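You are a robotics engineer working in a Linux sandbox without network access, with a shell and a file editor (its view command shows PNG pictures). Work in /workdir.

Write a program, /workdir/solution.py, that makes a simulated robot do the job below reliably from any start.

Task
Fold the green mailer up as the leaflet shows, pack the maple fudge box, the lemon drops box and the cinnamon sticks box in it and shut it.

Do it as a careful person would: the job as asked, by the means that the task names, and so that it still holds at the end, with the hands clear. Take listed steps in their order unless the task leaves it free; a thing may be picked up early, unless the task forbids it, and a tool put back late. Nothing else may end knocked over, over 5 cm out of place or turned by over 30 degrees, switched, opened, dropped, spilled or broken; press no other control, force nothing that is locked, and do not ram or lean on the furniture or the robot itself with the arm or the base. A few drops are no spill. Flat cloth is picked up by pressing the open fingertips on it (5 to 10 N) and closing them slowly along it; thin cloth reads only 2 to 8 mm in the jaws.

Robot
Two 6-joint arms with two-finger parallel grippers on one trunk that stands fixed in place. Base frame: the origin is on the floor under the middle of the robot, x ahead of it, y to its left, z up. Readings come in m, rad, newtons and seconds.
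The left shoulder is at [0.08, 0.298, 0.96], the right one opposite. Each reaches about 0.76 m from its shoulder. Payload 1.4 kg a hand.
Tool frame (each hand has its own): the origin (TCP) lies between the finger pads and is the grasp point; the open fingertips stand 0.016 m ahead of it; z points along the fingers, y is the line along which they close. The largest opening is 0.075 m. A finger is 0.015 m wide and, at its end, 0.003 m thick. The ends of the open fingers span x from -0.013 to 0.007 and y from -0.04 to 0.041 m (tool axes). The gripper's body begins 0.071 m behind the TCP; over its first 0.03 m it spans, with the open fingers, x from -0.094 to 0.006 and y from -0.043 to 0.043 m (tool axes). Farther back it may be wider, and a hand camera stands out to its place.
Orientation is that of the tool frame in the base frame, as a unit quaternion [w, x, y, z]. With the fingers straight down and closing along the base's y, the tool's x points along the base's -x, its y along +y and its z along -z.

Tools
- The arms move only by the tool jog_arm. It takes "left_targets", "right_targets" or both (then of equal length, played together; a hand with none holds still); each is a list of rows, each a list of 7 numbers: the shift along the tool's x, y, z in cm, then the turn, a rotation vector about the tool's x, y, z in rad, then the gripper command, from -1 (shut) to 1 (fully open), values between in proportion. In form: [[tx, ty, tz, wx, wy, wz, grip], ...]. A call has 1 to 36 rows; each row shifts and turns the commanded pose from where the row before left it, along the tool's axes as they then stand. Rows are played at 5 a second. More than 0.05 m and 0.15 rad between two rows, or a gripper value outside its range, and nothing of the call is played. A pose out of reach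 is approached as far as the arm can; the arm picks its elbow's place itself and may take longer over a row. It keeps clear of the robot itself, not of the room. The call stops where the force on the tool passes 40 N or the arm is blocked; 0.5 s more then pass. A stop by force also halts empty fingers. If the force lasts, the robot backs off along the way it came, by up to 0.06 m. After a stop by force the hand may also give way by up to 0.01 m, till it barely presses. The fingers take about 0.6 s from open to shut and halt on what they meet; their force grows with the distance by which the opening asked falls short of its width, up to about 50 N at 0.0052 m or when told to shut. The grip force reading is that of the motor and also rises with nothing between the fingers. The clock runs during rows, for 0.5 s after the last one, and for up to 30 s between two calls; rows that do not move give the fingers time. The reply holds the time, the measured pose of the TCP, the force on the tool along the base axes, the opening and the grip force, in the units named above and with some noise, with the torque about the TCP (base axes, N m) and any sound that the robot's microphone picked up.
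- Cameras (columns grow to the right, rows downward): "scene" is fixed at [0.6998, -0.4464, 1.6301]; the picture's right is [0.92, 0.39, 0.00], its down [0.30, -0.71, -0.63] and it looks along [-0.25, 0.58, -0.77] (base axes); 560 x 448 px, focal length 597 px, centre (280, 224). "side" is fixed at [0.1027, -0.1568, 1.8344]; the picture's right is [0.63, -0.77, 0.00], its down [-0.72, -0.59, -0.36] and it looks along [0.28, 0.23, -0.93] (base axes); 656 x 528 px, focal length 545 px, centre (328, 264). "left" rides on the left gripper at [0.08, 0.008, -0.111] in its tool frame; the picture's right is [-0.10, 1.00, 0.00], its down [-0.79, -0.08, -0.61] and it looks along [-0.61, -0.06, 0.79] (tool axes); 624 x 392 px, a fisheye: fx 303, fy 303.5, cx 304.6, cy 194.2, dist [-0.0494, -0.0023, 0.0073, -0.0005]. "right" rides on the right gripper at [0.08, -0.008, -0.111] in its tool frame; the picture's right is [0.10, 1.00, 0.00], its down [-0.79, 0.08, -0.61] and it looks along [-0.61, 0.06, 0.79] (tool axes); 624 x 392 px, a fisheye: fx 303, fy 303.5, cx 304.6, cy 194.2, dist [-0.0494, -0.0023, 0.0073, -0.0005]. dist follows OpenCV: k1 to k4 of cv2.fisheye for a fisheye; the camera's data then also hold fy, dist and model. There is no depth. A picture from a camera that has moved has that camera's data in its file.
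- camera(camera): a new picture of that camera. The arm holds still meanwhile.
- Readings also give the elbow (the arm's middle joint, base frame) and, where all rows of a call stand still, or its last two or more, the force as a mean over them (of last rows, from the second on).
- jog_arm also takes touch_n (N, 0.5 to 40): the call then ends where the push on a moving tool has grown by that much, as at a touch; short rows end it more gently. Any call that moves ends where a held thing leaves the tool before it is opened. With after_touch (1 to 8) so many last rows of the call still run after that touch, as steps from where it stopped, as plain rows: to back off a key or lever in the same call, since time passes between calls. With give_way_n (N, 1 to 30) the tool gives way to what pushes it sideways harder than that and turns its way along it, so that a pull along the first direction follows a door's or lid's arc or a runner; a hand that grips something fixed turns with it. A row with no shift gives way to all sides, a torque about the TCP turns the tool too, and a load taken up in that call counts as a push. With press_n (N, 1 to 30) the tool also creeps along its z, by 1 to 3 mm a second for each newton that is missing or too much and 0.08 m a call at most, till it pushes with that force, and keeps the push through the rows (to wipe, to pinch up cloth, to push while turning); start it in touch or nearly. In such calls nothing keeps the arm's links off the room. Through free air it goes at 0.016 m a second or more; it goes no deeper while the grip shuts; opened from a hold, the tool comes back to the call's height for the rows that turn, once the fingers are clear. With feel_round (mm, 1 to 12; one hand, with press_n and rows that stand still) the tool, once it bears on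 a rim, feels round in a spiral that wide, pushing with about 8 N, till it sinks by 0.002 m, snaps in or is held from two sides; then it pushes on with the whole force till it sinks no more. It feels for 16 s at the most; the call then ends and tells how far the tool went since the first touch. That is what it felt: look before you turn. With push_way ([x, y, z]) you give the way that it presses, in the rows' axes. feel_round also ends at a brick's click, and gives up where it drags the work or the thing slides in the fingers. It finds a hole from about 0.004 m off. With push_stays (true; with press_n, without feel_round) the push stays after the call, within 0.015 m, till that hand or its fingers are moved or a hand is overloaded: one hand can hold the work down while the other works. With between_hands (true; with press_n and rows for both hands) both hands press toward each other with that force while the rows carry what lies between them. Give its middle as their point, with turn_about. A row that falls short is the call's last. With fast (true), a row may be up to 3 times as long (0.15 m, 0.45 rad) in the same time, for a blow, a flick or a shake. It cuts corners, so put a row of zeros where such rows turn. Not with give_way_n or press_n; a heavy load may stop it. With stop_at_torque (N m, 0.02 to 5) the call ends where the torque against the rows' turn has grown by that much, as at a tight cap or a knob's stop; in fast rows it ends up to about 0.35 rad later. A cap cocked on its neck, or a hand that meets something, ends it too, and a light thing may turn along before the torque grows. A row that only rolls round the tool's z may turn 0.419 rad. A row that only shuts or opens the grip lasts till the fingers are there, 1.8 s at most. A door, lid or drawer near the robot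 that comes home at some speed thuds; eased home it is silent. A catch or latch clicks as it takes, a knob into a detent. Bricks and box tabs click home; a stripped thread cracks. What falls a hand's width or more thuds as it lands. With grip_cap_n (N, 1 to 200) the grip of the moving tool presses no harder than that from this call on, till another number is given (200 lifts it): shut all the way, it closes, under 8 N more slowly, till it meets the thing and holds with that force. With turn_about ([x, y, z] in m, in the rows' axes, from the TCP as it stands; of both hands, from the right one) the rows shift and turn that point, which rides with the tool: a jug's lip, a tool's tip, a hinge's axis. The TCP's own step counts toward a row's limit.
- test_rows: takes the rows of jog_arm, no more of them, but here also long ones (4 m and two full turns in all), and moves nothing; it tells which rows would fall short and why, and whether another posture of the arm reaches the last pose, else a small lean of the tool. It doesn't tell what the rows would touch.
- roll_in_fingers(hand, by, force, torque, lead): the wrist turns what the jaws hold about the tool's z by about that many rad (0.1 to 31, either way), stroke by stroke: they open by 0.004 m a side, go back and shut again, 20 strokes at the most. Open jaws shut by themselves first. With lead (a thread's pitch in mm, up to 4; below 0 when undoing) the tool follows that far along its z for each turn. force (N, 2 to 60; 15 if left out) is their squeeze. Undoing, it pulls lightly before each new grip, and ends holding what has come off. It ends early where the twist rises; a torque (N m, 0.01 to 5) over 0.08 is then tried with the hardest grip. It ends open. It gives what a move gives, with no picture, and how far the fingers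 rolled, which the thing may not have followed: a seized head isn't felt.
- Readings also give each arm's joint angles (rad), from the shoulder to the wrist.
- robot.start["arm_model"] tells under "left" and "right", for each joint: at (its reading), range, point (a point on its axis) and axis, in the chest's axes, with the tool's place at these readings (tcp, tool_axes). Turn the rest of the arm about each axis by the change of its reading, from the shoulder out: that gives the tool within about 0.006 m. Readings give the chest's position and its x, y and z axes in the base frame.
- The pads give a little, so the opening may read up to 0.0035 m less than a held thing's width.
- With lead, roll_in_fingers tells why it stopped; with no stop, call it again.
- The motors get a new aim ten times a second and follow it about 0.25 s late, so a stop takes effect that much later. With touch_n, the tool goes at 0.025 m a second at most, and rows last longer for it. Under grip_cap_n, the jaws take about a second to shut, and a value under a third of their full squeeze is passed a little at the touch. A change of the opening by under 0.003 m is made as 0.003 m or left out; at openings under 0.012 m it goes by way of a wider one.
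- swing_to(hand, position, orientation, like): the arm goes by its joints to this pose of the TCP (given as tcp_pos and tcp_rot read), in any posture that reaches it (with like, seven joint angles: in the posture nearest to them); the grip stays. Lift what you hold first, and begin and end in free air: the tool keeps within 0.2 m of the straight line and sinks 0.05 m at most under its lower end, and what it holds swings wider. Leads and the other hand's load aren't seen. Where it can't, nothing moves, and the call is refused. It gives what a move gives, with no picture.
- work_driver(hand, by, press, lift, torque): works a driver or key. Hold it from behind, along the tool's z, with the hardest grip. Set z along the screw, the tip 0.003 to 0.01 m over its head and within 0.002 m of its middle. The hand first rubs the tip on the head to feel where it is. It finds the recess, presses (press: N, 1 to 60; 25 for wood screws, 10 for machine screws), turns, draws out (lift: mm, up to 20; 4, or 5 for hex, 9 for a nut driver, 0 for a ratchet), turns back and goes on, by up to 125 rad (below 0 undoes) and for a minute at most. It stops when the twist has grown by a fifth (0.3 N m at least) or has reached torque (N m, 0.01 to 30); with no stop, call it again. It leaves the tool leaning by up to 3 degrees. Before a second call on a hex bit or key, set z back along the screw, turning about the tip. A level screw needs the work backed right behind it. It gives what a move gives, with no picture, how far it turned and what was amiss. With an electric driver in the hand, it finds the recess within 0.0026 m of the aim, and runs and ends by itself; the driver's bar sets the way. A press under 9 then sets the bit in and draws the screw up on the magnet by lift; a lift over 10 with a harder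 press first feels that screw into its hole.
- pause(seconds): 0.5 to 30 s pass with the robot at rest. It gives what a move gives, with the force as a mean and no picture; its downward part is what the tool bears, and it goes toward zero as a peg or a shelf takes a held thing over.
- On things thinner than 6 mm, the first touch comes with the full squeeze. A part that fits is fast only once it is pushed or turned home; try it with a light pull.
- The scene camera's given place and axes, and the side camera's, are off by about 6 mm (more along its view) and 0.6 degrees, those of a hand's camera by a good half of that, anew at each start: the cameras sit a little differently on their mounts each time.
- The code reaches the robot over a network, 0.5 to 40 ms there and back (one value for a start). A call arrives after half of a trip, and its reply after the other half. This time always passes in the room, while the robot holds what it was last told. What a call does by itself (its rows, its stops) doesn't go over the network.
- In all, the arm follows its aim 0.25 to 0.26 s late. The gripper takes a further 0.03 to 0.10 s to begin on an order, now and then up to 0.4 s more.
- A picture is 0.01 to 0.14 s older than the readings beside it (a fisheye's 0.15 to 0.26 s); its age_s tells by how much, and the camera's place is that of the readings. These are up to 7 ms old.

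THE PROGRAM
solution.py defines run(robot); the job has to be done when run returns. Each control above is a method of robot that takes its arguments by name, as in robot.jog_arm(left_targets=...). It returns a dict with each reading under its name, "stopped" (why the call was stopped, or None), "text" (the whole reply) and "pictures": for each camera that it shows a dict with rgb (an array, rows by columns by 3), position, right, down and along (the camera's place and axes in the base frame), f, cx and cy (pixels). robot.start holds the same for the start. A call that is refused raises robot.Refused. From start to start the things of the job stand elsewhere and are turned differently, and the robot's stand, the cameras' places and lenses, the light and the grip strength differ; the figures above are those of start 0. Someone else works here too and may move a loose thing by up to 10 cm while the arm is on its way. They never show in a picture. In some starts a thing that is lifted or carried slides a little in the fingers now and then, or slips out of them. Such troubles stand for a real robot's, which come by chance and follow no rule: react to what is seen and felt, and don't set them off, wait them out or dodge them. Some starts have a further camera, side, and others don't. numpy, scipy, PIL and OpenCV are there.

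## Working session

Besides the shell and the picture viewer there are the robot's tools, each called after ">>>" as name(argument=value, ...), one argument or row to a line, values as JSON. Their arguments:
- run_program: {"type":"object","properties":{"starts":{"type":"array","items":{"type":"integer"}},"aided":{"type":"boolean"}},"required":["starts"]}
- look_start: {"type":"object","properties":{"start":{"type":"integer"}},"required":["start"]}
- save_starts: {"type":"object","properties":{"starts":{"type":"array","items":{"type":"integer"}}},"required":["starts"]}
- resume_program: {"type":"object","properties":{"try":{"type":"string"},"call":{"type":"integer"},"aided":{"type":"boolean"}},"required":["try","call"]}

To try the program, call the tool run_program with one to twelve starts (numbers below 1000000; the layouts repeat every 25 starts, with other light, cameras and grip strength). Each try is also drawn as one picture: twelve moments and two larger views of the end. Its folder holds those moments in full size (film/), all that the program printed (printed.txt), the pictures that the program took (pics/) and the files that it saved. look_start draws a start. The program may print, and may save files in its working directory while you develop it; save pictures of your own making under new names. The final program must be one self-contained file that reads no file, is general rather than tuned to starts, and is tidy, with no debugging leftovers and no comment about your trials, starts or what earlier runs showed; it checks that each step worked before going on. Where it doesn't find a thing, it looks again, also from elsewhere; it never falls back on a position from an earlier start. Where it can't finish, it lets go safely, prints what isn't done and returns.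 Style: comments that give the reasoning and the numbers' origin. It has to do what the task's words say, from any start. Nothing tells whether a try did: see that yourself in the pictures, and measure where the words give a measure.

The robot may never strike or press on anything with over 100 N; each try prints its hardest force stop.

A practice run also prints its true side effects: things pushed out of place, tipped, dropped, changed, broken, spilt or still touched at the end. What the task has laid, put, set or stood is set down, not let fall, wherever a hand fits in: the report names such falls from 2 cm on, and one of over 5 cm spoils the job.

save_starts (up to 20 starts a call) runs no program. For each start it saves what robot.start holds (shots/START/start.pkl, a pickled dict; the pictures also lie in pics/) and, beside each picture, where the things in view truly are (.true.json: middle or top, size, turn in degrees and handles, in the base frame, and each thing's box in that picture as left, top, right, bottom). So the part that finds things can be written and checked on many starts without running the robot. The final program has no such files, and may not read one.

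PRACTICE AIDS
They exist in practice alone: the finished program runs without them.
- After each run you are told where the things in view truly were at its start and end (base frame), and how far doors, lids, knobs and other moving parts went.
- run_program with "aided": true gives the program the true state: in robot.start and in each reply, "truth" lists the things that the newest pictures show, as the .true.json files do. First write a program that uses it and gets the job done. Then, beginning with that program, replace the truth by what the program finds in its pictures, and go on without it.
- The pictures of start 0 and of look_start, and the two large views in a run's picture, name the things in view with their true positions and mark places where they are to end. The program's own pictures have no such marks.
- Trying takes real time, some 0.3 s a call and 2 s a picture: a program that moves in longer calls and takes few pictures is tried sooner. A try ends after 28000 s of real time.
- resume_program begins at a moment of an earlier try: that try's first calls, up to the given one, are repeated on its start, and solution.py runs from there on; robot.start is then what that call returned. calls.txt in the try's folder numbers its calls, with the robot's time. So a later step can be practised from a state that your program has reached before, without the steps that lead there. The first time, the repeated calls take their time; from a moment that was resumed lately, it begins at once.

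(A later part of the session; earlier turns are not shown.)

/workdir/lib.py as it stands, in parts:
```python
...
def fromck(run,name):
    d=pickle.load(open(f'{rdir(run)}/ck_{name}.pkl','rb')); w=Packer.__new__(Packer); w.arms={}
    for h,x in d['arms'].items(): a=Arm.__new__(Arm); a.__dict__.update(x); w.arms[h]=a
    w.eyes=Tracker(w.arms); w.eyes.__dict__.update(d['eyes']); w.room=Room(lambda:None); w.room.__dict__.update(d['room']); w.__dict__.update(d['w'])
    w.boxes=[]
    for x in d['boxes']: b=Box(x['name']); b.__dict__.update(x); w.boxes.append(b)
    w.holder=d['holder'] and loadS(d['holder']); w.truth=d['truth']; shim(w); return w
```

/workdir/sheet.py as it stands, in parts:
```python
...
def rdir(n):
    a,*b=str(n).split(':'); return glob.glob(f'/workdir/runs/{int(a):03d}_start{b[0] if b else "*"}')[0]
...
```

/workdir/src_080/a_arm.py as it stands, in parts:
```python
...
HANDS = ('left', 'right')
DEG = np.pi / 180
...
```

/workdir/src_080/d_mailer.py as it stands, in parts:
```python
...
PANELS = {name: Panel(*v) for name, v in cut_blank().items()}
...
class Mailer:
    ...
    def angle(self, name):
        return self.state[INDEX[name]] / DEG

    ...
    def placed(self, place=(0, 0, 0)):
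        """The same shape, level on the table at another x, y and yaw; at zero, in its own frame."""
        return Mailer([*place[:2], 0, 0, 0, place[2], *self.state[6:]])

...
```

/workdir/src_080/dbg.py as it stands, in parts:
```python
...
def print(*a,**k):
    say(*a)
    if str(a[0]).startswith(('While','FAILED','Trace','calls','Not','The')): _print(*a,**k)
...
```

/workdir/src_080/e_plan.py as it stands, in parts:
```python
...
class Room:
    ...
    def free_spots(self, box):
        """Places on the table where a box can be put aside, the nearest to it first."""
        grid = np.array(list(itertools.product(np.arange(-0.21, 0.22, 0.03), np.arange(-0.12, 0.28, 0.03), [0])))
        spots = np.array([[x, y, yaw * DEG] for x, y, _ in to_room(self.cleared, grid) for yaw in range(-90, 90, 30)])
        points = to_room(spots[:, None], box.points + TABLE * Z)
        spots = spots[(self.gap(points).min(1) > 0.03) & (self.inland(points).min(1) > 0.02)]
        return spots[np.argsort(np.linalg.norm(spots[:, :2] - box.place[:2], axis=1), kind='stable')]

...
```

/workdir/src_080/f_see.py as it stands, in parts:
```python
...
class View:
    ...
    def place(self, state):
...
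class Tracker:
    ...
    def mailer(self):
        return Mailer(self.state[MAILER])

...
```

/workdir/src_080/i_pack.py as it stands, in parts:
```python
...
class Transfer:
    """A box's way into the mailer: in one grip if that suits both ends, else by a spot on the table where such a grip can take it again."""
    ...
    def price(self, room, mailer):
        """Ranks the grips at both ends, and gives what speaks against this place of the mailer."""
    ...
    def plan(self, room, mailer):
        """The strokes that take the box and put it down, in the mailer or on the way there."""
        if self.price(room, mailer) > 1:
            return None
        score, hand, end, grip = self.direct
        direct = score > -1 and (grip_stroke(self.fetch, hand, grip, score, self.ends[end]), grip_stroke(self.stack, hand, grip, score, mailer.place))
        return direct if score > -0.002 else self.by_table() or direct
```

```bash
cd /workdir; cat src/l_watch.py; cat src/b_move.py
```

```text
# ------------------------------------------------------------------ looking
FIXED = ('scene', 'side')
# High postures from which the hands' cameras sweep the table: azimuth and wrist pitch of the left arm.
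LOOK_ROUND = [((0.5, 1.3), (-0.4, 1.3)), ((1.1, 1.1), (0.05, 0.9))]


class Watcher(Worker):
    """Keeps track of where things are."""

    def __init__(self, robot):
        super().__init__(robot)
        self.boxes, self.missed = [Box(name) for name in BOXES], False

    def look_round(self, postures):
        views = []
        for hand, s in zip(HANDS, (1, -1)):
            self.park(other(hand))
            for azimuth, pitch in postures:
                self.travel(hand, np.r_[s * azimuth, PARK[hand][1:3], pitch, 0, 0])
                views += self.views([hand])
            self.park(hand)
        return self.views(FIXED) + views

    def adopt(self, views, reach, yaws):
        """Searches each view for the mailer, and fits them one by one, the clearest first. Gives those that fit."""
        finds = [find_mailer([view], self.mailer, reach, yaws) for view in views]
        order, fitting = np.argsort([-score for score, _ in finds]), []
        for k, value, size in zip((0, 1, 5), finds[order[0]][1], (0.02, 0.02, 0.1)):
            self.eyes.reset(k, value, size)
        for k in order:
            fit = self.eyes.fit([views[k]])
            if fit.matches and fit.found.sum() > 40 + 3 * fit.surprise:    # a mere corner of the blank must not change much
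                self.eyes.accept(fit.state, fit.spread)
                fitting.append(views[k])
        for view in views:
            view.place(self.eyes.state)
        return fitting

    def survey(self):
        """Finds the blank, the leaflet, the boxes on their board and the table's edge."""
        views = []
        self.eyes.reset(0, 0.4, 0.4)    # the middle of what the arms can reach
        for postures in LOOK_ROUND:
            views += self.look_round(postures)
            if len(self.adopt(views, 0.45, np.arange(-180, 180, 8) * DEG)) < 2:
                continue
            mailer = self.mailer
            seen, leaflet = find_leaflet(views, mailer)
            _, near = max((find_box(views, box, mailer.place, 0.55, [ON_BOARD]) for box in self.boxes[1:]), key=lambda found: found[0])
            _, board = find_board(views, near)
            finds = [find_box(views, box, board, 0.16, [ON_BOARD]) for box in self.boxes]
            print('survey', round(seen, 2), [round(f[0], 2) for f in finds])    #D
            if min(seen, *(score for score, _ in finds)) > 0.6:
                break
        else:
            raise Failed('the mailer, its leaflet or a box is not to be seen')
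        half = np.array([*BOARD[:2], 0]) / 2 + [0.003, 0.003, 0]
        self.room.blocks.update(leaflet=leaflet_block(leaflet), board=(np.r_[board[:2], TABLE], axes_of(board), -half - 0.1 * Z, half + BOARD[2] * Z))
        for box, (_, place) in zip(self.boxes, finds):
            self.put(box, place)
        # the board lies square to the table, and the leaflet faces the front edge
        self.room.set_edges(find_table_edges(views, mailer, board[2] + np.pi * round((leaflet[2] - board[2]) / np.pi)))
        self.room.cleared = mailer.place

    def stack_top(self, box):
        return TABLE + CARD + BOX_HEIGHT * sum(b.packed for b in self.boxes if b is not box)

    def put(self, box, place):
        """Notes where a box is, which also tells what it lies on."""
        middle, (origin, axes, low, high) = np.r_[place[:2], TABLE + 0.001], self.room.blocks['board']
        box.packed = box_gap(middle, -TRAY * [0.6, 0.6, 0], TRAY * [0.6, 0.6, 1], self.mailer.origin, self.mailer.axes) < 0
        box.place, box.bottom = place, self.stack_top(box) if box.packed else ON_BOARD if box_gap(middle, low, high, origin, axes) < 0 else TABLE
        self.room.blocks[box.name] = box.block()
        if box.packed:
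            del self.room.blocks[box.name]

    def calibrate(self):
        """Close views of the flat blank tell each camera's seat on its hand, and how far the joints are from their readings."""
        for hand in HANDS:
            seated = False
            for x, y, spare in ((0, 60, False), (0, 130, True), (0, 0, True), (-110, -60, False), (110, -60, False)):
                if not (seated and spare) and self.view_from([hand], self.mailer.at(x, y, 0), [0.2, 0.23], *(() if x else (-0.1, 0.015))):
                    views = self.views([hand])
                    seated = seated or self.eyes.fit_fingers(views[0])
                    if spare and not seated:    # the far views may have misled the filter
                        self.eyes.forget(hand)
                        seated = self.eyes.fit_fingers(views[0])
                    if not self.check(views):
                        self.inspect(hand, {})
            print('fingers', hand, seated)    #D
            self.park(hand)

    def check(self, views):
        """Corrects the arms and the mailer by pictures, if they show it about where it should be."""
        self.eyes.loosen(0.0007, 0.2)
        return self.believe(self.eyes.fit(views))

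    def believe(self, fit):
        if fit.matches:
            self.eyes.accept(fit.state, fit.spread)
        return fit.matches

    def aim(self, stroke):
        """Has a look from where the hand is, and aims its stroke anew. Gives the hand's view."""
        views = self.views([stroke.hand])
        seen = self.check(views)
        if not seen:
            views += self.views(FIXED)
            seen = self.check(views) or self.believe(self.find_again(views, {}))
        self.missed = not seen and not self.missed    # missed twice, with better views in between: it is this view that is poor
        if self.missed or np.abs((self.mailer.place - stroke.place) / [0.015, 0.015, 0.08]).max() > 1:
            raise Moved('the mailer is not where it was')
        stroke.place = self.mailer.place
        return views[0]

    def take(self, stroke):
        self.begin(stroke)
        self.aim(stroke)

    def judge(self, views, result):
        """The best fit among the shapes between the last known one and that which a stroke should have left."""
        before, fits = {name: self.mailer.angle(name) for name in result}, []
        shut = result.get('lid', 0) > 88    # from above, the lid's last degrees hardly show; but a shut lid lies on its stop
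        if shut:
            before['lid'] = min(before['lid'], 35)
        span = max([abs(result[name] - before[name]) for name in result], default=0)
        for share in np.linspace(1, 0, 1 + int(np.ceil(span / 22))):
            guess = self.eyes.fork()
            for name in result:
                exact = name.startswith('top') or name == 'lid' and shut and share == 1
                size = 0.5 if exact else np.clip(abs(result[name] - before[name]) / 2, 4, 10)
                guess.expect({name: before[name] + share * (result[name] - before[name])}, size)
            guess.rest(self.holder)
            fits.append(guess.fit(views))
            fits[-1].score += (5 + 20 * shut) * (share == 1)    # most strokes do what they should
            if not shut and fits[0].matches and all(map(fits[0].sure_of, list(result)[:1])):
                break
        return max(fits, key=lambda fit: fit.score)

    def inspect(self, hand, result):
        """Sees how the mailer stands after a stroke: first from where the hand is, then from better places."""
        self.eyes.stir(result)
        known, main, best = self.eyes, list(result)[:1], None
        for k, aim in enumerate((None, 0.2, 0.45, 0.05)):
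            if best:
                self.eyes = known.fork()    # the arm goes round the likeliest shape
                self.eyes.state[MAILER] = best.state[MAILER] if best.matches else self.mailer.bent(result).state
                target = np.mean([self.mailer.on(name, *1000 * PANELS[name].middle) for name in (*main, *main, 'floor')], 0)
                try:
                    hand = self.view_from(self.free_hands(), target, [0.25, 0.3], aim, 0.01) or hand
                finally:
                    self.eyes = known
            if not (best and best.matches):
                fixed = self.views(FIXED)
            views = fixed + self.views([hand])
            best = self.judge(views, result)
            if not best.matches:
                best = max(best, self.find_again(views, result), key=lambda fit: fit.score)
            if not best.matches and not result:
                best = self.eyes.askew().fit(views)
            self.judged(k, best, main)    #D
            if best.matches and (k > 1 or all(map(best.sure_of, main))):
                return self.eyes.accept(best.state, best.spread)
        raise Failed('the mailer is not to be recognised')

    def find_again(self, views, result):
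        """Searches as far round the mailer's last place as someone may have moved it."""
        known, fits = self.eyes, []
        for shape in (known.mailer, known.mailer.bent(result))[:1 + bool(result)]:
            for view in views:
                view.place(known.state)
            self.eyes = known.fork()
            self.eyes.moved_to(find_mailer(views, shape, 0.15, shape.yaw + np.arange(-48, 49, 6) * DEG)[1])
            fits.append(self.judge(views, result))
            self.eyes = known
        return max(fits, key=lambda fit: fit.score)

    def locate(self, box):
        """Looks for a box where it should be, then as far round as it may have been moved, then all over the table."""
        for reach in (0.03, 0.15, 0.5):
            if reach > 0.2:
                views = self.look_round(LOOK_ROUND[0])
            else:
                hand = self.view_from(HANDS, np.r_[box.place[:2], box.bottom], [0.25 + reach / 2, 0.3 + reach / 2], 0.2, 0.02)
                views = self.views([hand, *FIXED])
            score, place = find_box(views, box, box.place, reach, [box.bottom] if reach < 0.1 else [TABLE, ON_BOARD, self.stack_top(box)], self.room)
            print('   locate', box.name, reach, round(score, 2))    #D
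            if score > 0.5:
                break
        else:
            raise Failed(f'the {box.name} box is not to be seen')
        self.put(box, place)

    def aim_at(self, box, stroke):
        """Has a look from above a box, and aims the stroke anew."""
        views = self.views([stroke.hand, *FIXED])
        score, place = find_box(views, box, box.place, 0.11, [box.bottom], self.room)
        score, place = fit_box(views[0], box, place if score > 0.55 else box.place)
        place[2] += np.pi * round((stroke.place[2] - place[2]) / np.pi)
        self.aimed(box, score, place)    #D
        seen = score > 0.15 and np.linalg.norm((place - stroke.place) / [0.028, 0.028, 0.3]) < 1
        self.missed = not seen and not self.missed
        if self.missed:
            raise Moved('it is not where it was')
        if seen:
            box.place = stroke.place = place


# ------------------------------------------------------------------ motion
# Each joint stops short of its aim by a dead band (friction over stiffness), so the
# aim is led by that much in the way the joint moves. A wanted push F is asked for as
# the joint deflection J'F / stiffness, which presses without dragging the tip along.
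DEAD_BAND = np.array([7.5, 4, 9.6, 11.5, 12, 11.4]) / 1000    # measured by moving to and fro; it grows
DEAD_BAND_RISE = np.array([0, 53, 20, 66, 200, 0]) / 1000    # by this for each metre of the hand's lever on a joint
PLAY = np.array([2, 0, 0, 6, 6, 9]) / 1000    # a link trails its motor by this much more
SAG = np.array([0, 0.002, 0.005, 0, 0, 0])    # under the arm's own weight
STIFFNESS = np.array([80, 80, 80, 10, 10, 10.])    # N m per rad: the force read, over the joints' lag, when pressing on the table
TRIM = np.array([3, 4, 3, 1.8, 1.5, 1.0]) / STIFFNESS    # torques for about 8 N at the fingertips
FULL_OPEN = 0.075
NO_FORCE = np.zeros(6)    # force, and torque about the TCP


def between(a, b, step, angle, least=1):
    """Poses after a, up to b, along the straight line."""
    w = turn_of(a[1].T @ b[1])
    n = int(max(least, np.ceil(np.linalg.norm(b[0] - a[0]) / step), np.ceil(np.linalg.norm(w) / angle)))
    return [(a[0] + (b[0] - a[0]) * k / n, a[1] @ turn(w * k / n)) for k in range(1, n + 1)]


def most_press(hand, q):
    """The hardest downward push at a posture: an arm that is 0.1 m short of its aim counts as blocked."""
    J = jacobian(hand, q)[:3]
    return 0.075 / np.linalg.norm(J @ (J[2] / STIFFNESS))


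def camera_pose(picture):
    axes = np.array([picture[k] for k in ('right', 'down', 'along')]).T
    return np.array(picture['position']), Rotation.from_matrix(axes).as_matrix()


class Arm:
    """What one arm was last told, and what it was meant to do by that."""

    def __init__(self, hand, reading):
        self.hand, self.opening = hand, FULL_OPEN
        self.lost = False    # a row fell short, so the robot's commanded pose may not be the one sent
        self.carried = None    # points of the box in its jaws, in tool axes
        self.error = np.zeros(6)    # true joint angles less those read
        self.read(reading)
        self.restart()
        if hand in reading.get('pictures', ()):
            (p, R), (eye, axes) = self.pose_read, camera_pose(reading['pictures'][hand])
            self.seat = R.T @ (eye - p), R.T @ axes    # of the hand's camera

    def read(self, reading):
        w, x, y, z = reading[self.hand + '_tcp_rot']
        self.pose_read = (np.array(reading[self.hand + '_tcp_pos']), Rotation.from_quat([x, y, z, w]).as_matrix())
        self.q_read = inverse(self.hand, *self.pose_read)
        self.width = reading[self.hand + '_grip_width']
        self.load = np.array(reading[self.hand + '_contact_force'])    #D

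    def restart(self):
        """At the start and after a stop, the robot counts rows from where the tool stands."""
        self.sent, self.aim = self.pose_read, self.q_read
        self.lead, self.trim, self.force = np.zeros(6), np.zeros(6), NO_FORCE
        self.wanted = self.pose()

    def slack(self):
        return PLAY * self.lead

    def joints(self):
        return self.q_read + self.error - self.slack()

    def pose(self):
        return forward(self.hand, self.joints())[:2]

    def correct(self, gain=0.8, most=1.0):
        """Adds what the joints fell short by to their aim: called often, this stiffens the arm up to a limit."""
        miss = inverse(self.hand, *self.wanted) - self.joints()
        miss[np.abs(miss) < [0.001, 0.001, 0.0015, 0.003, 0.003, 0.006]] = 0    # under 0.5 mm at the fingertips
        limit = TRIM * [most, most, most, 1, 1, 1]    # a wrist that is asked for more counts as blocked
        self.trim = np.clip(self.trim + gain * miss, -limit, limit)
        self.lead += 0.5 * np.abs(np.sign(miss)) * (np.sign(miss) - self.lead)    # half the way only, so as not to overshoot

    def rows(self, p, R, opening, force):
        """The jog rows that bring the tool to a true pose, pushing with a force."""
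        q = inverse(self.hand, p, R) - self.error
        aim = q + jacobian(self.hand, q).T @ force / STIFFNESS
        _, axes, at, about = forward(self.hand, q)
        band = DEAD_BAND + DEAD_BAND_RISE * np.abs(np.cross(about, at[4] + 0.04 * axes[:, 2] - at)[:, 2])
        self.lead = np.clip(self.lead + 3 * (aim - self.aim) / band, -1, 1)
        self.aim, self.wanted, self.opening, self.force = aim, (p, R), opening, force
        goal = forward(self.hand, np.clip(aim + self.trim + band * self.lead + self.slack() - SAG, Q_LOW, Q_HIGH))[:2]
        rows = []
        for p1, R1 in between(self.sent, goal, 0.049, 0.149):    # just under the limits of a row
            p0, R0 = self.sent
            rows.append([*(100 * R0.T @ (p1 - p0)).tolist(), *turn_of(R0.T @ R1).tolist(),
                         float(np.clip(2 * opening / FULL_OPEN - 1, -1, 1))])
            self.sent = p1, R1
        return rows

    def line(self, p=None, R=None, opening=None, force=NO_FORCE, step=0.03, least=1, start=None, evenly=False):
        """Waypoints along a straight line, with the force changing evenly."""
        p0, R0, open0, f0 = start or (*self.wanted, self.opening, self.force)
        poses = between((p0, R0), (p0 if p is None else p, R0 if R is None else R), step, 0.1, least)
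        opening = open0 if opening is None else opening
        shares = np.arange(1, len(poses) + 1) / len(poses)
        return [(*pose, open0 + (opening - open0) * (k if evenly else 1), f0 + (force - f0) * k) for k, pose in zip(shares, poses)]


class Body:
    """Both arms, and every call to the robot."""

    def __init__(self, robot):
        self.robot, self.reply, self.clicks, self.stopped = robot, robot.start, 0, None
        self.arms, self.called = {hand: Arm(hand, robot.start) for hand in HANDS}, time.monotonic()

    def call(self, control, **arguments):
        try:
            self.reply = getattr(self.robot, control)(**arguments)
        except self.robot.Refused as reason:
            raise Failed(f'{control} was refused ({reason})') from reason
        self.called = time.monotonic()
        self.clicks += str(self.reply.get('heard')).count('click')
        for arm in self.arms.values():
            arm.read(self.reply)
        return self.reply

    def wait(self, seconds):
        self.call('pause', seconds=seconds)

    def keep_in_touch(self):
        """The robot is not left without a call for long while the program thinks."""
        if time.monotonic() - self.called > 20:
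            self.wait(0.5)

    def play(self, paths, **options):
        """Plays waypoints of one or both hands; the shorter list waits at its end."""
        n, self.stopped = max(map(len, paths.values())), None
        rows = {hand: [] for hand in paths}
        for k in range(n):
            new = {hand: self.arms[hand].rows(*path[min(k, len(path) - 1)]) for hand, path in paths.items()}
            for hand, r in new.items():
                rows[hand] += r + [[0.0] * 6 + r[-1][6:]] * (max(map(len, new.values())) - len(r))
        for k in range(0, max(map(len, rows.values())), 36):
            self.call('jog_arm', **{hand + '_targets': r[k:k + 36] for hand, r in rows.items()}, **options)
            for hand in paths:
                self.arms[hand].lost |= any(key.startswith(hand + ' hand out of reach') for key in self.reply)
            self.played(paths)    #D
            if self.reply['stopped']:
                reason = self.reply['stopped']
                self.resume([hand for hand in HANDS if hand not in paths])
                self.stopped = reason
                return False
            if any(self.arms[hand].lost for hand in paths):
                for hand in paths:
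                    if self.arms[hand].lost:
                        self.recover(hand)
                return False
        return True

    def resume(self, resting):
        """A stop takes the push off both arms; a resting hand that held the mailer down presses again."""
        pushes = {hand: (*arm.wanted, arm.opening, arm.force) for hand, arm in self.arms.items() if hand in resting and arm.force.any()}
        for arm in self.arms.values():
            arm.restart()
        for hand, push in pushes.items():
            any(self.move(hand, *push, least=3) for _ in range(3))

    def recover(self, hand):
        """Makes the commanded pose a known one again, by swinging to where the tool is."""
        arm = self.arms[hand]
        try:
            self.call('swing_to', hand=hand, position=self.reply[hand + '_tcp_pos'], orientation=self.reply[hand + '_tcp_rot'],
                      like=self.reply[hand + '_joint angles'])
        except Failed:
            return    # the arm stays marked, and is tried again before its next way
        arm.restart()
        arm.lost = False

    def move(self, hand, p=None, R=None, opening=None, force=NO_FORCE, step=0.03, least=1, **options):
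        return self.play({hand: self.arms[hand].line(p, R, opening, np.asarray(force, float), step, least)}, **options)

    def picture(self, camera):
        self.called = time.monotonic()
        return self.robot.camera(camera=camera)['pictures'][camera]
```

```bash
cd /workdir; cat src/m_hands.py
```

```text
# --------------------------------------------------------------- handiwork
TABS = 2    # on each inner wall


class Hands(Watcher):
    """How each kind of stroke is played."""

    def grab(self, stroke, force=None):
        """Takes hold of the mailer: by a wall, or by pressing flat card on the table."""
        *before, down = stroke.steps
        self.take(stroke)
        if down.shut:
            self.settle(stroke, before[0].but(point=0.75 * before[0].point + 0.25 * down.point), 0.003)
            self.follow(stroke, before[1:], 0.015)
            self.settle(stroke, before[1])
            self.follow(stroke, [down.but(force=0 * Z)], least=6, grip_cap_n=30)
            most = min(6, most_press(stroke.hand, stroke.joints(down)))
        else:
            self.follow(stroke, [down.but(force=0 * Z, point=down.point + 0.012 * Z)])
            self.settle(stroke, down.but(force=0 * Z, point=down.point + 0.012 * Z), 0.003)
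            self.follow(stroke, [down.but(force=0 * Z, point=down.point - 0.002 * Z)])
            q = stroke.joints(down)
            most = min(24, 1.4 * most_press(stroke.hand, q), 2.6 / wrist_lever(stroke.hand, q))    # over 2.6 N m, the wrist counts as blocked
            self.eyes.flatten(down.point)
        self.holder = stroke
        for share in (1, 0.7):
            stroke.shift = -self.miss(stroke, down)
            if self.follow(stroke, [down.but(force=-share * (most if force is None else force) * Z)], least=4):
                break
        self.note('hold', stroke, down)
        if self.arms[stroke.hand].width > WALL + 0.004 if down.shut else abs(self.miss(stroke, down)[2]) > 0.01:
            self.release()
            raise Failed('the hand has not got hold of the mailer')

    def release(self):
        if self.holder:
            stroke, self.holder = self.holder, None
            *before, down = stroke.steps
            if down.shut:
                self.leave_wall(stroke, down)
            else:
                self.follow(stroke, [down.but(force=0 * Z), *before], least=2)
                self.eyes.unflatten()

    def leave_wall(self, stroke, at):
        arm = self.arms[stroke.hand]
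        arm.trim, stroke.shift = np.zeros(6), -self.miss(stroke, at)
        self.follow(stroke, [at.but(force=0 * Z, against=None)], least=2)
        p, R = arm.wanted
        self.move(stroke.hand, p, R, 0.032, least=4)
        self.move(stroke.hand, p + (TABLE + 0.125 - p[2]) * Z, step=0.02)

    def drag(self, grips, places):
        """Takes hands that hold something, each by a step of its stroke, along the places that it is to pass."""
        def go(places):
            paths = {stroke.hand: [] for stroke in grips}
            for stroke, step in grips.items():
                at, heading = to_room(stroke.place, step.point) - self.miss(stroke, step), 0 * Z
                for stroke.place in places:
                    ahead = (to_room(stroke.place, step.point) - at) * [1, 1, 0]
                    at, heading = at + ahead, ahead / max(np.linalg.norm(ahead), 0.004) if ahead.any() else heading
                    # unless the table's friction is made up for, it tips the soft wrist, and the fingers dig in
                    friction = -TABLE_FRICTION * step.force[2] * heading @ axes_of(stroke.place)
                    paths[stroke.hand] += self.path(stroke, [step.but(force=step.force + friction)], 1)[-1:]
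            return self.play(paths)
        went = go([*places, places[-1]])
        for _ in range(5):    # the joints' friction holds the arms back, too
            misses = {stroke: self.miss(stroke, step) * [1, 1, 0] for stroke, step in grips.items()}
            for stroke, step in grips.items():    #D
                self.note('slid', stroke, step)    #D
            if not went or max(map(np.linalg.norm, misses.values())) < 0.004:
                break
            for stroke, miss in misses.items():
                stroke.shift = np.clip(stroke.shift + 0.6 * miss, -0.025, 0.025)
            went = go([places[-1]] * 2)

    def slide(self, strokes, places, tilted):
        """Moves the mailer over the table, by a wall or under the pressing fingertips of one hand or both."""
        grips = {}
        for hand in set(HANDS) - {stroke.hand for stroke in strokes}:
            self.park(hand)
        try:
            for stroke in strokes:
                down = stroke.steps[-1]
                self.grab(stroke, 0 if down.shut else DRAG_PRESS)
                grips[stroke] = down.but(force=0 * Z, point=down.point + 0.002 * Z) if down.shut else down.but(force=-DRAG_PRESS * Z)
            (self.carry if tilted else self.drag)(grips, places)
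            self.eyes.moved_to(places[-1] - np.mean([self.miss(*pair) for pair in grips.items()], 0) * [1, 1, 0])
        finally:
            for stroke in grips:
                self.holder, stroke.shift = stroke, -self.miss(stroke, stroke.steps[-1])
                self.release()

    def carry(self, grips, places):
        """Drags the blank by its front wall with its right side up, and sets it down again."""
        (stroke, low), = grips.items()
        stroke.shift = np.zeros(3)
        high = low.but(point=low.point + TILT * (low.point[0] + 0.27) * Z, swing=turn(-TILT * Y) @ low.swing)
        self.settle(stroke, high, 0.003)
        self.note('lifted', stroke, high)
        self.drag({stroke: high}, places)
        self.track(stroke, [low, low], 0.008)
        self.note('lowered', stroke, low)

    def pinch_edge(self, stroke):
        """Sets one fingertip on the crease and shuts the other on the panel's edge."""
        wide = self.rolled(stroke, 0, FULL_OPEN, 0)
        hover = wide.but(point=wide.point + 0.008 * Z)
        self.take(stroke)
        self.settle(stroke, hover)
        self.aim(stroke)
        self.settle(stroke, hover)
        for _ in range(4):    # friction leads the tip astray on its way down, but alike each time
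            self.follow(stroke, [hover, wide.but(point=wide.point - 0.003 * Z)], 0.003)
            self.note('touch', stroke, wide)
            astray = self.miss(stroke, wide) * [1, 1, 0]
            if np.linalg.norm(astray) < 0.002:
                break
            stroke.shift = stroke.shift + 0.7 * astray
        stroke.shift = -self.miss(stroke, wide)
        pushes = ((0, PINCH_PRESS, -0.9), (8, PINCH_PRESS, 0.1), (18, 14, 0.1), (28, 10, 0.1), (PINCH_ROLL, 10, 0.1))
        while stroke.press > 10 and not self.allowed(stroke, [self.rolled(stroke, a, 0.07, *push) for a, *push in pushes]):
            stroke.press -= 2
        print('press', stroke.press)    #D
        # a torque sets the outer tip on the table for certain, which tells what level is; a smaller one keeps it there
        self.follow(stroke, [self.rolled(stroke, 0, FULL_OPEN, PINCH_PRESS, -0.9)] * 2, least=2)
        hinge, axes = unit(turn_of(stroke.steps[2].swing)), axes_of(stroke.place)
        felt = turn_of(axes.T @ self.arms[stroke.hand].pose()[1] @ stroke.R.T) @ hinge
        print('felt', round(felt / DEG, 1))    #D
        stroke.R = turn(np.clip(felt, -0.07, 0.07) * hinge) @ stroke.R
        stroke.shift = -self.miss(stroke, wide)
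        pressed = self.rolled(stroke, 0, FULL_OPEN, PINCH_PRESS, -0.3)
        self.follow(stroke, [pressed], least=2)
        self.follow(stroke, [pressed.but(shut=True)], least=7, grip_cap_n=9)

    def rolled(self, stroke, angle, opening, force, torque=0.0, shut=False):
        """The pinch step with the hand rolled about the crease."""
        hinge = unit(turn_of(stroke.steps[2].swing))
        return stroke.steps[1].but(opening=opening, swing=turn(angle * DEG * hinge), force=-min(force, stroke.press) * Z, torque=torque * hinge, shut=shut)

    def roll(self, stroke, press, squeeze, least):
        """Rolls the pinched panel up, slowly at first, and holds it there while its crease sets."""
        arm = self.arms[stroke.hand]
        self.note('shut', stroke, self.rolled(stroke, 0, arm.width, 0))
        stroke.shift = -self.miss(stroke, self.rolled(stroke, 0, arm.width, 0))
        arc = [self.rolled(stroke, a, arm.width, np.interp(a, [8, 28], [press, 10]), 0.1, True)
               for a in np.arange(2, PINCH_ROLL + 1, 2)]
        for part, cap in ((arc[:4], 9), (arc[4:8], squeeze), (arc[8:16], squeeze), (arc[16:], squeeze), (arc[-1:] * 20, squeeze)):
            self.follow(stroke, part, grip_cap_n=cap)
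            self.note('rolled', stroke, part[-1])
            if arm.width < least:
                stroke.shift = -self.miss(stroke, part[-1])
                opened = part[-1].but(force=0 * Z, torque=0 * Z, shut=False, opening=0.04)
                self.follow(stroke, [opened, opened.but(point=opened.point + 0.04 * Z)], 0.015, 3, grip_cap_n=200)
                raise Failed('the edge has slipped out of the pinch')

    def pinch(self, stroke, squeeze=9):
        self.pinch_edge(stroke)
        self.roll(stroke, PINCH_PRESS, squeeze, 0.045)
        self.follow(stroke, [self.rolled(stroke, PINCH_ROLL, FULL_OPEN, 0)], least=3, grip_cap_n=200)
        self.follow(stroke, stroke.steps[-1:])

    def pinch_ear(self, stroke):
        self.pinch(stroke, 18)    # the ear has to lift its wall, and the back one the whole lid

    def raise_front(self, stroke):
        """Pinches and rolls until the wall stands so steep that the shutting jaws slide it up and take it by its faces; then folds it over."""
        arm, (*_, over, away) = self.arms[stroke.hand], stroke.steps
        self.pinch_edge(stroke)
        for _ in range(4):
            self.roll(stroke, 14, 9, CARD / 2)
            width = arm.width
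            slope = np.arccos(min(1, width / 0.069)) / DEG    # of the panel in the jaws
            back, wide = kept(slope + PINCH_ROLL) - slope, min(FULL_OPEN, width + 0.008)
            self.follow(stroke, [self.rolled(stroke, a, width, 10, shut=True) for a in np.linspace(PINCH_ROLL, back, 6)])
            self.follow(stroke, [self.rolled(stroke, back, wide, 10), self.rolled(stroke, 0, wide, 10, 0.1)], least=3)
            goal = arm.width
            while 0 < goal and arm.width < goal + 0.004:
                goal = max(0.0, arm.width - 0.012)
                self.follow(stroke, [self.rolled(stroke, 0, o, 12, 0.1) for o in (arm.width / 2 + goal / 2, goal, goal)])
            if arm.width < CARD / 2:
                break
            if arm.width < 0.008:
                upright, *arc = (self.rolled(stroke, a, CARD, 8, shut=True).but(point=over.point) for a in np.linspace(0, OVER_ROLL, 5))
                self.note('faces', stroke, upright)
                stroke.shift = -self.miss(stroke, upright)
                self.follow(stroke, arc, least=2)
                self.wait(4)
                self.note('over', stroke, over)
                self.follow(stroke, [*arc[-2::-1], upright])
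                break
        self.follow(stroke, [away.but(back=0, opening=max(away.opening, min(FULL_OPEN, arm.width + 0.01)))], least=4, grip_cap_n=200)
        self.follow(stroke, [away.but(opening=arm.opening)], 0.02)

    def bear(self, stroke, arc, most):
        """Follows an arc under load and holds its end for as long as a crease takes to set."""
        arm = self.arms[stroke.hand]
        free = arm.trim
        self.advance(stroke, arc, most)
        for k in range(8):
            self.track(stroke, arc[-1:], most=most)
            self.wait(0.5)
            if k >= 3 and np.linalg.norm(self.miss(stroke, arc[-1])) < 0.004:
                break
        self.note(f'peak{k}', stroke, arc[-1])
        self.wait(2)
        arm.trim = free

    def push(self, stroke, most=1.5):
        _, start, *arc, ease, rest, end, away = stroke.steps
        self.take(stroke)
        self.settle(stroke, start, 0.003)
        self.bear(stroke, arc, most)
        self.follow(stroke, [ease, rest, end])
        self.follow(stroke, [away], 0.02)

    def swing(self, stroke, most=1.0):
        _, start, grip, *arc, ease, rest, opened, away = stroke.steps
        self.take(stroke)
        self.settle(stroke, start, 0.003)
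        self.follow(stroke, [grip], least=5, grip_cap_n=200)
        self.note('grip', stroke, grip)
        self.bear(stroke, arc, most)
        self.follow(stroke, [ease, rest])
        self.follow(stroke, [opened, away], least=4)

    def push_over(self, stroke):
        self.push(stroke, 2.5)    # near flat, a wall takes about 0.9 N m

    def swing_over(self, stroke):
        self.swing(stroke, 2.5)

    def nudge(self, stroke):
        _, start, *arc, end, away = stroke.steps
        self.take(stroke)
        self.settle(stroke, start, 0.003)
        self.advance(stroke, arc + arc[-1:] * 2)    # each repeat makes up for more of the joints' friction
        self.note('nudged', stroke, arc[-1])
        self.follow(stroke, [end, away], 0.012)

    def roll_strip(self, stroke):
        """Rolls a side strip up over the ears and presses it home."""
        _, down, start, *arc, _ = stroke.steps
        arm = self.arms[stroke.hand]
        self.take(stroke)
        if down.force.any() and self.mailer.angle('inner ' + 'LR'[int(down.point[0] > 0)]) > 15:
            self.press_flat(stroke)
        self.follow(stroke, [start])
        if down.force.any():    # the gap under the strip is narrow, so the height is taken from the table itself
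            self.follow(stroke, [down], least=4)
            stroke.shift = (finger_points(*arm.pose(), arm.width)[:, 2].min() - TABLE) * Z
            print('table', stroke.shift[2].round(4))    #D
        self.settle(stroke, start)
        held = self.arms[self.holder.hand].pose()[0]
        for part, seconds in ((arc[:3], 0.5), (arc[3:7], 3), (arc[7:10], 0.5), (arc[10:], 0.5)):
            stroke.shift[:2] = (self.arms[self.holder.hand].pose()[0] - held)[:2]    # the holding arm gives way, and the mailer with it
            self.advance(stroke, part, grip_cap_n=40)
            self.wait(seconds)
        shut, latched = arc[-1].but(shut=True), 0
        for k in range(9):
            self.follow(stroke, [shut], least=6, grip_cap_n=40)
            self.note('shut', stroke, shut)
            if arm.width < WALL - 0.002:    # no ear is between the two walls
                break
            if arm.width < WALL + 0.002:
                self.latch(stroke, shut, latched % 2 == 0)
                latched += 1
            if self.clicks >= TABS or latched == 6:
                break
            self.squeeze_anew(stroke, shut, min(0.006 + 0.003 * k, 0.015))
        self.leave_wall(stroke, shut)
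        if self.clicks < TABS:
            raise Failed('the inner wall has not gone home')

    def press_flat(self, stroke):
        """A pinch leaves the inner wall at 22 degrees, a press at 12 to 16. From the former, its crease would take the bending that the top's needs."""
        above, down = (step.but(point=step.point * [225 / 256, 1, 1]) for step in stroke.steps[:2])    # 0.015 m within its edge
        self.follow(stroke, [above, down, down], least=2)
        self.wait(10)
        self.note('flat', stroke, down)
        self.follow(stroke, [above, stroke.steps[0]])

    def squeeze_anew(self, stroke, shut, deeper):
        """The inner wall's edge has caught on the floor. A hand that leans inward pushes it with the fingertip, low down, and lifts it as it comes upright."""
        arm, side = self.arms[stroke.hand], np.sign(shut.point[0])
        arm.trim, width = np.zeros(6), arm.width

        def at(lean, play):
            return shut.but(point=shut.point + [side * (WALL - width - play), 0, -deeper], opening=width + 2 * play, against=None,
                            shut=not play, swing=turn(side * lean * DEG * Y) @ shut.swing)
        self.follow(stroke, [at(0, 0.005), at(-7, 0.005)], least=3)
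        self.follow(stroke, [at(-7, 0)], least=5, grip_cap_n=40)
        self.note('rock', stroke, at(-7, 0))

    def latch(self, stroke, shut, lightly):
        """Sliding down the wall in a light grip, the inner finger drags the two tabs into their slots; each clicks.

        The wall grows 0.001 m thicker as they go in. Jaws that are asked for 0.008 m allow that, and then press with about 15 N."""
        grip = shut.but(shut=False, opening=0.008) if lightly else shut
        self.follow(stroke, [shut.but(shut=False, opening=WALL + 0.006)], least=3)
        self.follow(stroke, [grip], least=7, grip_cap_n=14)
        self.note(f'light {lightly} g {self.reply[stroke.hand+"_grip_force"]}', stroke, shut)
        for depth in np.arange(0.006, 0.028, 0.003):
            if self.clicks >= TABS or not self.track(stroke, [grip.but(point=grip.point - depth * Z, force=-4 * Z)], most=2):
                break
        self.note(f'down{depth*1000:.0f} clicks {self.clicks} g {self.reply[stroke.hand+"_grip_force"]}', stroke, shut)
        if self.clicks < TABS:    # takes the push off where the hand stands, lest it lift the mailer
            self.arms[stroke.hand].trim = np.zeros(6)
            self.follow(stroke, [grip.but(point=grip.point - (self.miss(stroke, grip) + stroke.shift)[2] * Z)], least=2)

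    def shut(self, stroke):
        """A hand that lags by 0.02 m has a wing or the tuck caught on a wall, and backs out rather than force it."""
        _, start, *arc, away = stroke.steps
        arm = self.arms[stroke.hand]
        self.take(stroke)
        self.settle(stroke, start, 0.003)
        free = arm.trim
        self.advance(stroke, arc[:-12], lag=0.02)
        for step in [*arc[-12:], arc[-1], arc[-1]]:    # once the tuck is folded, backing out would pull the lid open
            went = self.track(stroke, [step], 0.008)
            self.note('arc', stroke, step)
            if not went:
                break
        self.wait(4)
        self.note('pressed', stroke, arc[-1])
        arm.trim = free
        self.follow(stroke, [away])

    def draw_box(self, stroke, shifts, box):
        """Slides a box over what it lies on, under pressing fingertips."""
        above, down = stroke.steps
        light = down.but(force=0 * Z)
        self.begin(stroke)
        self.aim_at(box, stroke)
        self.settle(stroke, light.but(point=down.point + 0.012 * Z), 0.003)
        self.follow(stroke, [light.but(point=down.point - 0.002 * Z), down], least=3)
        self.drag({stroke: down}, stroke.place + shifts)
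        stroke.shift = -self.miss(stroke, down)
        self.follow(stroke, [light, above], least=2)
        self.put(box, stroke.place)

    def lift_box(self, stroke, box):
        """The open fingers feel for the top that the box lies on, since heights are known to 0.005 m only; then they take it across its width."""
        above, low = stroke.steps
        arm = self.arms[stroke.hand]
        self.begin(stroke)
        self.aim_at(box, stroke)
        outward = np.sign((stroke.place - BASE[stroke.hand])[:2] @ axes_of(stroke.place)[:2, 0])
        while stroke.joints(low)[2] < 0.7 and outward * stroke.tip @ stroke.R[0] < FAR_GRIP / 1000 - 0.003:
            stroke.tip = stroke.tip + 0.003 * outward * stroke.R[0]    # a stretched arm sags, so it takes the box nearer its near end
        print('    along', round(stroke.tip @ stroke.R[0] * 1000), 'elbow', stroke.joints(low)[2].round(2))    #D
        self.settle(stroke, low.but(point=low.point + 0.02 * Z))
        touching, trim = low.but(point=low.point - (GRIP_HEIGHT + 0.003) * Z, force=-2 * Z), arm.trim
        self.follow(stroke, [touching], 0.004)
        self.note('touch', stroke, low)
        stroke.shift = (finger_points(*arm.pose(), arm.width)[:, 2].min() - box.bottom) * Z
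        print('    height', round(stroke.shift[2] * 1000))    #D
        if stroke.shift[2] > 0.7 * BOX_HEIGHT:
            self.follow(stroke, [above], 0.012)
            raise Failed('a finger has come down on it')
        if not self.settle(stroke, low, 0.003):    # far out, the shoulder's friction leaves the height open by 0.01 m; the board does not
            arm.trim, stroke.shift, low = trim, np.zeros(3), touching
            self.follow(stroke, [low], 0.004, 2)
        self.follow(stroke, [low.but(shut=True)], least=6, grip_cap_n=20)    # holds a box by its very end without crushing it
        self.note('shut', stroke, low)
        held = abs(arm.width - box.width) < 0.006
        self.follow(stroke, [low.but(shut=held)] * (1 if held else 3) + [above.but(shut=held)], 0.012)
        self.holds(arm, box)
        arm.carried = box.points @ stroke.R + stroke.tip
        del self.room.blocks[box.name]

    def holds(self, arm, box):
        if abs(arm.width - box.width) > 0.006:    # the pads give by up to 0.0035 m
            raise Failed('it is not in the jaws')

    def unload(self, stroke, box):
        """After trouble, a box that is still in the jaws goes back to where this stroke took it."""
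        arm = self.arms[stroke.hand]
        if arm.carried is None:
            return
        try:
            self.holds(arm, box)
            stroke.shift = np.zeros(3)
            self.set_box(stroke, box)
        except Failed as trouble:
            print(f'While putting the {box.name} box back: {trouble}.')
            box.place = np.r_[arm.pose()[0][:2], box.place[2]]
            if abs(arm.width - box.width) < 0.006:
                self.lower_load(stroke.hand)
            arm.carried = None

    def set_box(self, stroke, box):
        """The jaws open only once the box is pressed lightly on what is to bear it, so it never falls."""
        arm, free = self.arms[stroke.hand], stroke.steps
        *above, low = stroke.steps = [step.but(shut=True) for step in free]
        self.begin(stroke)
        if low.mailer:    # a box that lies over 0.012 m off the middle is in the way of a wing
            score, shift = fit_held(self.aim(stroke), box, stroke)
            print('    held', round(score, 2), shift * 1000)    #D
            stroke.shift_load(0.8 * shift[0] * (score > 0.15))    # not in full, since the fit itself errs by about 0.004 m
        self.settle(stroke, above[0])
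        self.holds(arm, box)
        self.track(stroke, [*above[1:], low.but(point=low.point + 0.006 * Z)], 0.01, 3)
        self.follow(stroke, [low.but(point=low.point - 0.004 * Z, force=-2 * Z)], 0.004, 3)
        self.note('down', stroke, low)
        stroke.shift, arm.trim, arm.carried = -self.miss(stroke, low), np.zeros(6), None
        self.follow(stroke, [low], least=2)
        self.follow(stroke, [free[-1]], least=4)
        self.follow(stroke, free[-2::-1], 0.012)
        self.put(box, np.r_[to_room(stroke.place, low.point)[:2], stroke.place[2]])

    def lower_load(self, hand):
        """Sets a box that is still in the jaws down on whatever lies under it."""
        arm = self.arms[hand]
        if arm.carried is not None:
            p, R = arm.pose()
            self.move(hand, p + (TABLE - (p + arm.carried @ R.T)[:, 2].min()) * Z, R, step=0.005, touch_n=6)
            self.move(hand, opening=FULL_OPEN, least=4)
            self.move(hand, p + 0.02 * Z, R, step=0.01)
            arm.carried = None
```

```bash
cd /workdir; ls runs | tail -5; for s in 113 116 117 120 121; do d=$(python -c "
from sheet import rdir
print(rdir('81:$s'))"); echo $d; cat $d/printed.txt | cut -c1-200; ls $d; done
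```

```text
081_start119
081_start120
081_start121
081_start122
081_start123
/workdir/runs/081_start113
While moving the mailer: the mailer is not where it was.
While looking: the mailer is not to be recognised.
While folding the front: the left arm was stopped on its way.
While looking: the mailer is not to be recognised.
Stopped, since the mailer is not to be recognised. Not done: folding the walls, folding the right side, packing the boxes, shutting the lid.
calls.txt
film
film.png
pics
printed.txt
solution.py
/workdir/runs/081_start116
While packing the maple fudge box: it is not where it was.
Stopped, since the maple fudge box is not in the mailer. Not done: packing the boxes, shutting the lid.
calls.txt
film
film.png
pics
printed.txt
solution.py
/workdir/runs/081_start117
Stopped, since the maple fudge box is not in the mailer. Not done: packing the boxes, shutting the lid.
calls.txt
film
film.png
pics
printed.txt
solution.py
/workdir/runs/081_start120
While folding the outer R: the inner wall has not gone home.
While moving the mailer: the mailer is not where it was.
While moving the mailer: the hand has not got hold of the mailer.
While moving the mailer: the hand has not got hold of the mailer.
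Stopped, since the lid does not stay folded. Not done: shutting the lid.
calls.txt
film
film.png
pics
printed.txt
solution.py
/workdir/runs/081_start121
While folding the back: the edge has slipped out of the pinch.
While folding the outer L: the inner wall has not gone home.
While packing the maple fudge box: it is not where it was.
The mailer is folded, packed and shut.
calls.txt
film
film.png
pics
printed.txt
solution.py
```

```bash
cd /workdir; cat > t90.py <<'E'
from lib import *
import time
for run,pl in (('77:67',(0.366,0.197,-80)),('76:92',(0.366,0.197,-80))):
    try: w=fromck(run,'C')
    except Exception as e: print(run,e); continue
    print(run,'mailer',w.mailer.place.round(3),[ (b.name,b.place.round(3),b.bottom) for b in w.boxes])
    print({k:(v[0].round(3),v[2].round(3),v[3].round(3)) for k,v in w.room.blocks.items()}); print(w.room.edges,w.room.cleared)
    print({n:round(w.mailer.angle(n)) for n in PANELS if n!='floor'})
    m=w.mailer.placed(np.array([pl[0],pl[1],pl[2]*DEG]))
    for lv,b in enumerate(w.boxes):
        t=time.time(); T=Transfer(m,b,lv); pr=T.price(w.room,m); 
        print(b.name,'price',pr,'direct',T.direct,{h:(T.fetching[h].max().round(4),T.stacking[h].max().round(4)) for h in HANDS},round(time.time()-t,1))
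        t=time.time(); p=T.plan(w.room,m); print('  plan',p and [(s.hand,round(s.score,4),s.place.round(3)) for s in p],round(time.time()-t,1), len(T.around.free_spots(b)))
E
OMP_NUM_THREADS=1 timeout 300 python t90.py; tail -30 runs/081_start117/calls.txt | cut -c1-150; grep -n -i "cinnamon\|maple" runs/077_start67/printed.txt | head -20
```

```text
77:67 mailer [0.327 0.226 -1.387] [('maple fudge', array([0.566, -0.087, 2.339]), 0.766), ('lemon drops', array([0.624, -0.017, 2.304]), 0.766), ('cinnamon sticks', array([0.694, 0.041, 2.304]), 0.766)]
{'leaflet': (array([0.638, 0.393, 0.75]), array([-0.222, -0.008, -0.1]), array([0.222, 0.12, 0.31])), 'board': (array([0.634, -0.023, 0.75]), array([-0.078, -0.133, -0.1]), array([0.078, 0.133, 0.016])), 'maple fudge': (array([0.566, -0.087, 0.766]), array([-0.058, -0.026, 0]), array([0.058, 0.026, 0.016])), 'lemon drops': (array([0.624, -0.017, 0.766]), array([-0.05, -0.027, 0]), array([0.05, 0.027, 0.016])), 'cinnamon sticks': (array([0.694, 0.041, 0.766]), array([-0.054, -0.022, 0]), array([0.054, 0.022, 0.016])), 'L': (array([0.008, 0.571, 0.75]), array([-0.5, -1, -0.5]), array([0, 1, 0.065])), 'R': (array([0.771, -0.165, 0.75]), array([-0.5, -1, -0.5]), array([0, 1, 0.065]))}
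[(array([0.1995, 0.13, 0.75]), array([0.6947, 0.7193, 0])), (array([0.02612, 0.5536, 0.75]), array([0.7193, -0.6947, 0])), (array([0.7527, -0.148, 0.75]), array([-0.7193, 0.6947, 0]))] [0.3275 0.2625 -1.174]
{'front': 89, 'back': 89, 'lid': -34, 'tuck': 0, 'front ear L': 90, 'back ear L': 90, 'wing L': 2, 'outer L': 88, 'top L': 79, 'inner L': 101, 'front ear R': 90, 'back ear R': 90, 'wing R': -1, 'outer R': 90, 'top R': 79, 'inner R': 101}
maple fudge price 0.014062578134294837 direct (np.float64(-1.0), 'right', np.int64(0), np.int64(0)) {'left': (np.float64(0.0042), np.float64(0.0039)), 'right': (np.float64(0.0042), np.float64(-0.0049))} 0.1
  plan [('right', np.float64(0.0013), array([0.566, -0.087, 2.339])), ('right', np.float64(0.0013), array([0.228, 0.189, -1.047]))] 0.6 383
lemon drops price 0.01319338562320264 direct (np.float64(-0.0011933856232026396), 'left', np.int64(1), np.int64(27)) {'left': (np.float64(0.0042), np.float64(0.0093)), 'right': (np.float64(-1.0), np.float64(0.0027))} 0.1
  plan [('left', np.float64(-0.0012), array([0.624, -0.017, 5.445])), ('left', np.float64(-0.0012), array([0.366, 0.197, -1.396]))] 0.0 419
cinnamon sticks price 1.012 direct (np.float64(-1.0), 'right', np.int64(0), np.int64(0)) {'left': (np.float64(-1.0), np.float64(0.012)), 'right': (np.float64(-1.0), np.float64(0.0104))} 0.1
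  plan None 0.0 418
76:92 mailer [0.351 0.2 -1.399] [('maple fudge', array([0.568, -0.09, 2.409]), 0.766), ('lemon drops', array([0.636, -0.024, 2.374]), 0.766), ('cinnamon sticks', array([0.696, 0.038, 2.304]), 0.766)]
{'leaflet': (array([0.638, 0.392, 0.75]), array([-0.222, -0.008, -0.1]), array([0.222, 0.12, 0.31])), 'board': (array([0.634, -0.028, 0.75]), array([-0.078, -0.133, -0.1]), array([0.078, 0.133, 0.016])), 'maple fudge': (array([0.568, -0.09, 0.766]), array([-0.058, -0.026, 0]), array([0.058, 0.026, 0.016])), 'lemon drops': (array([0.636, -0.024, 0.766]), array([-0.05, -0.027, 0]), array([0.05, 0.027, 0.016])), 'cinnamon sticks': (array([0.696, 0.038, 0.766]), array([-0.054, -0.022, 0]), array([0.054, 0.022, 0.016])), 'L': (array([0.014, 0.576, 0.75]), array([-0.5, -1, -0.5]), array([0, 1, 0.065])), 'R': (array([0.763, -0.174, 0.75]), array([-0.5, -1, -0.5]), array([0, 1, 0.065]))}
[(array([0.2001, 0.1345, 0.75]), array([0.7071, 0.7071, 0])), (array([0.03124, 0.5582, 0.75]), array([0.7071, -0.7071, 0])), (array([0.7454, -0.156, 0.75]), array([-0.7071, 0.7071, 0]))] [0.3275 0.2619 -1.175]
{'front': 89, 'back': 89, 'lid': -32, 'tuck': -1, 'front ear L': 90, 'back ear L': 90, 'wing L': 1, 'outer L': 89, 'top L': 79, 'inner L': 101, 'front ear R': 90, 'back ear R': 90, 'wing R': 0, 'outer R': 90, 'top R': 79, 'inner R': 101}
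maple fudge price 0.014103375744391841 direct (np.float64(-0.004868300569820346), 'right', np.int64(0), np.int64(386)) {'left': (np.float64(0.0042), np.float64(0.0039)), 'right': (np.float64(0.0053), np.float64(-0.0049))} 0.1
  plan [('left', np.float64(0.0042), array([0.568, -0.09, 2.409])), ('left', np.float64(0.0042), array([0.549, 0.354, 2.094]))] 0.6 397
lemon drops price 0.01440214556603404 direct (np.float64(-0.0024210068887194607), 'left', np.int64(1), np.int64(28)) {'left': (np.float64(0.0036), np.float64(0.0093)), 'right': (np.float64(-1.0), np.float64(0.0027))} 0.1
  plan [('left', np.float64(0.003), array([0.636, -0.024, 2.374])), ('left', np.float64(0.003), array([0.549, 0.354, 2.094]))] 0.7 427
cinnamon sticks price 1.012 direct (np.float64(-1.0), 'right', np.int64(0), np.int64(0)) {'left': (np.float64(-1.0), np.float64(0.012)), 'right': (np.float64(-1.0), np.float64(0.01))} 0.1
  plan None 0.0 435
825 3099.0 s pause
826 3120.0 s pause
827 3141.0 s pause
828 3162.0 s pause
829 3183.0 s pause
830 3204.1 s pause
831 3225.1 s pause
832 3246.1 s pause
833 3267.1 s pause
834 3288.2 s pause
835 3309.1 s pause
836 3330.1 s pause
837 3351.1 s pause
838 3372.1 s pause
839 3392.9 s pause
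840 3413.8 s pause
841 3434.9 s pause
842 3455.8 s pause
843 3476.8 s pause
844 3497.8 s pause
845 3518.8 s pause
846 3539.8 s pause
847 3560.9 s pause
848 3581.9 s pause
849 3602.9 s pause
850 3623.9 s pause
851 3644.9 s pause
852 3665.8 s pause
853 3680.2 s jog_arm
854 3685.0 s jog_arm
```

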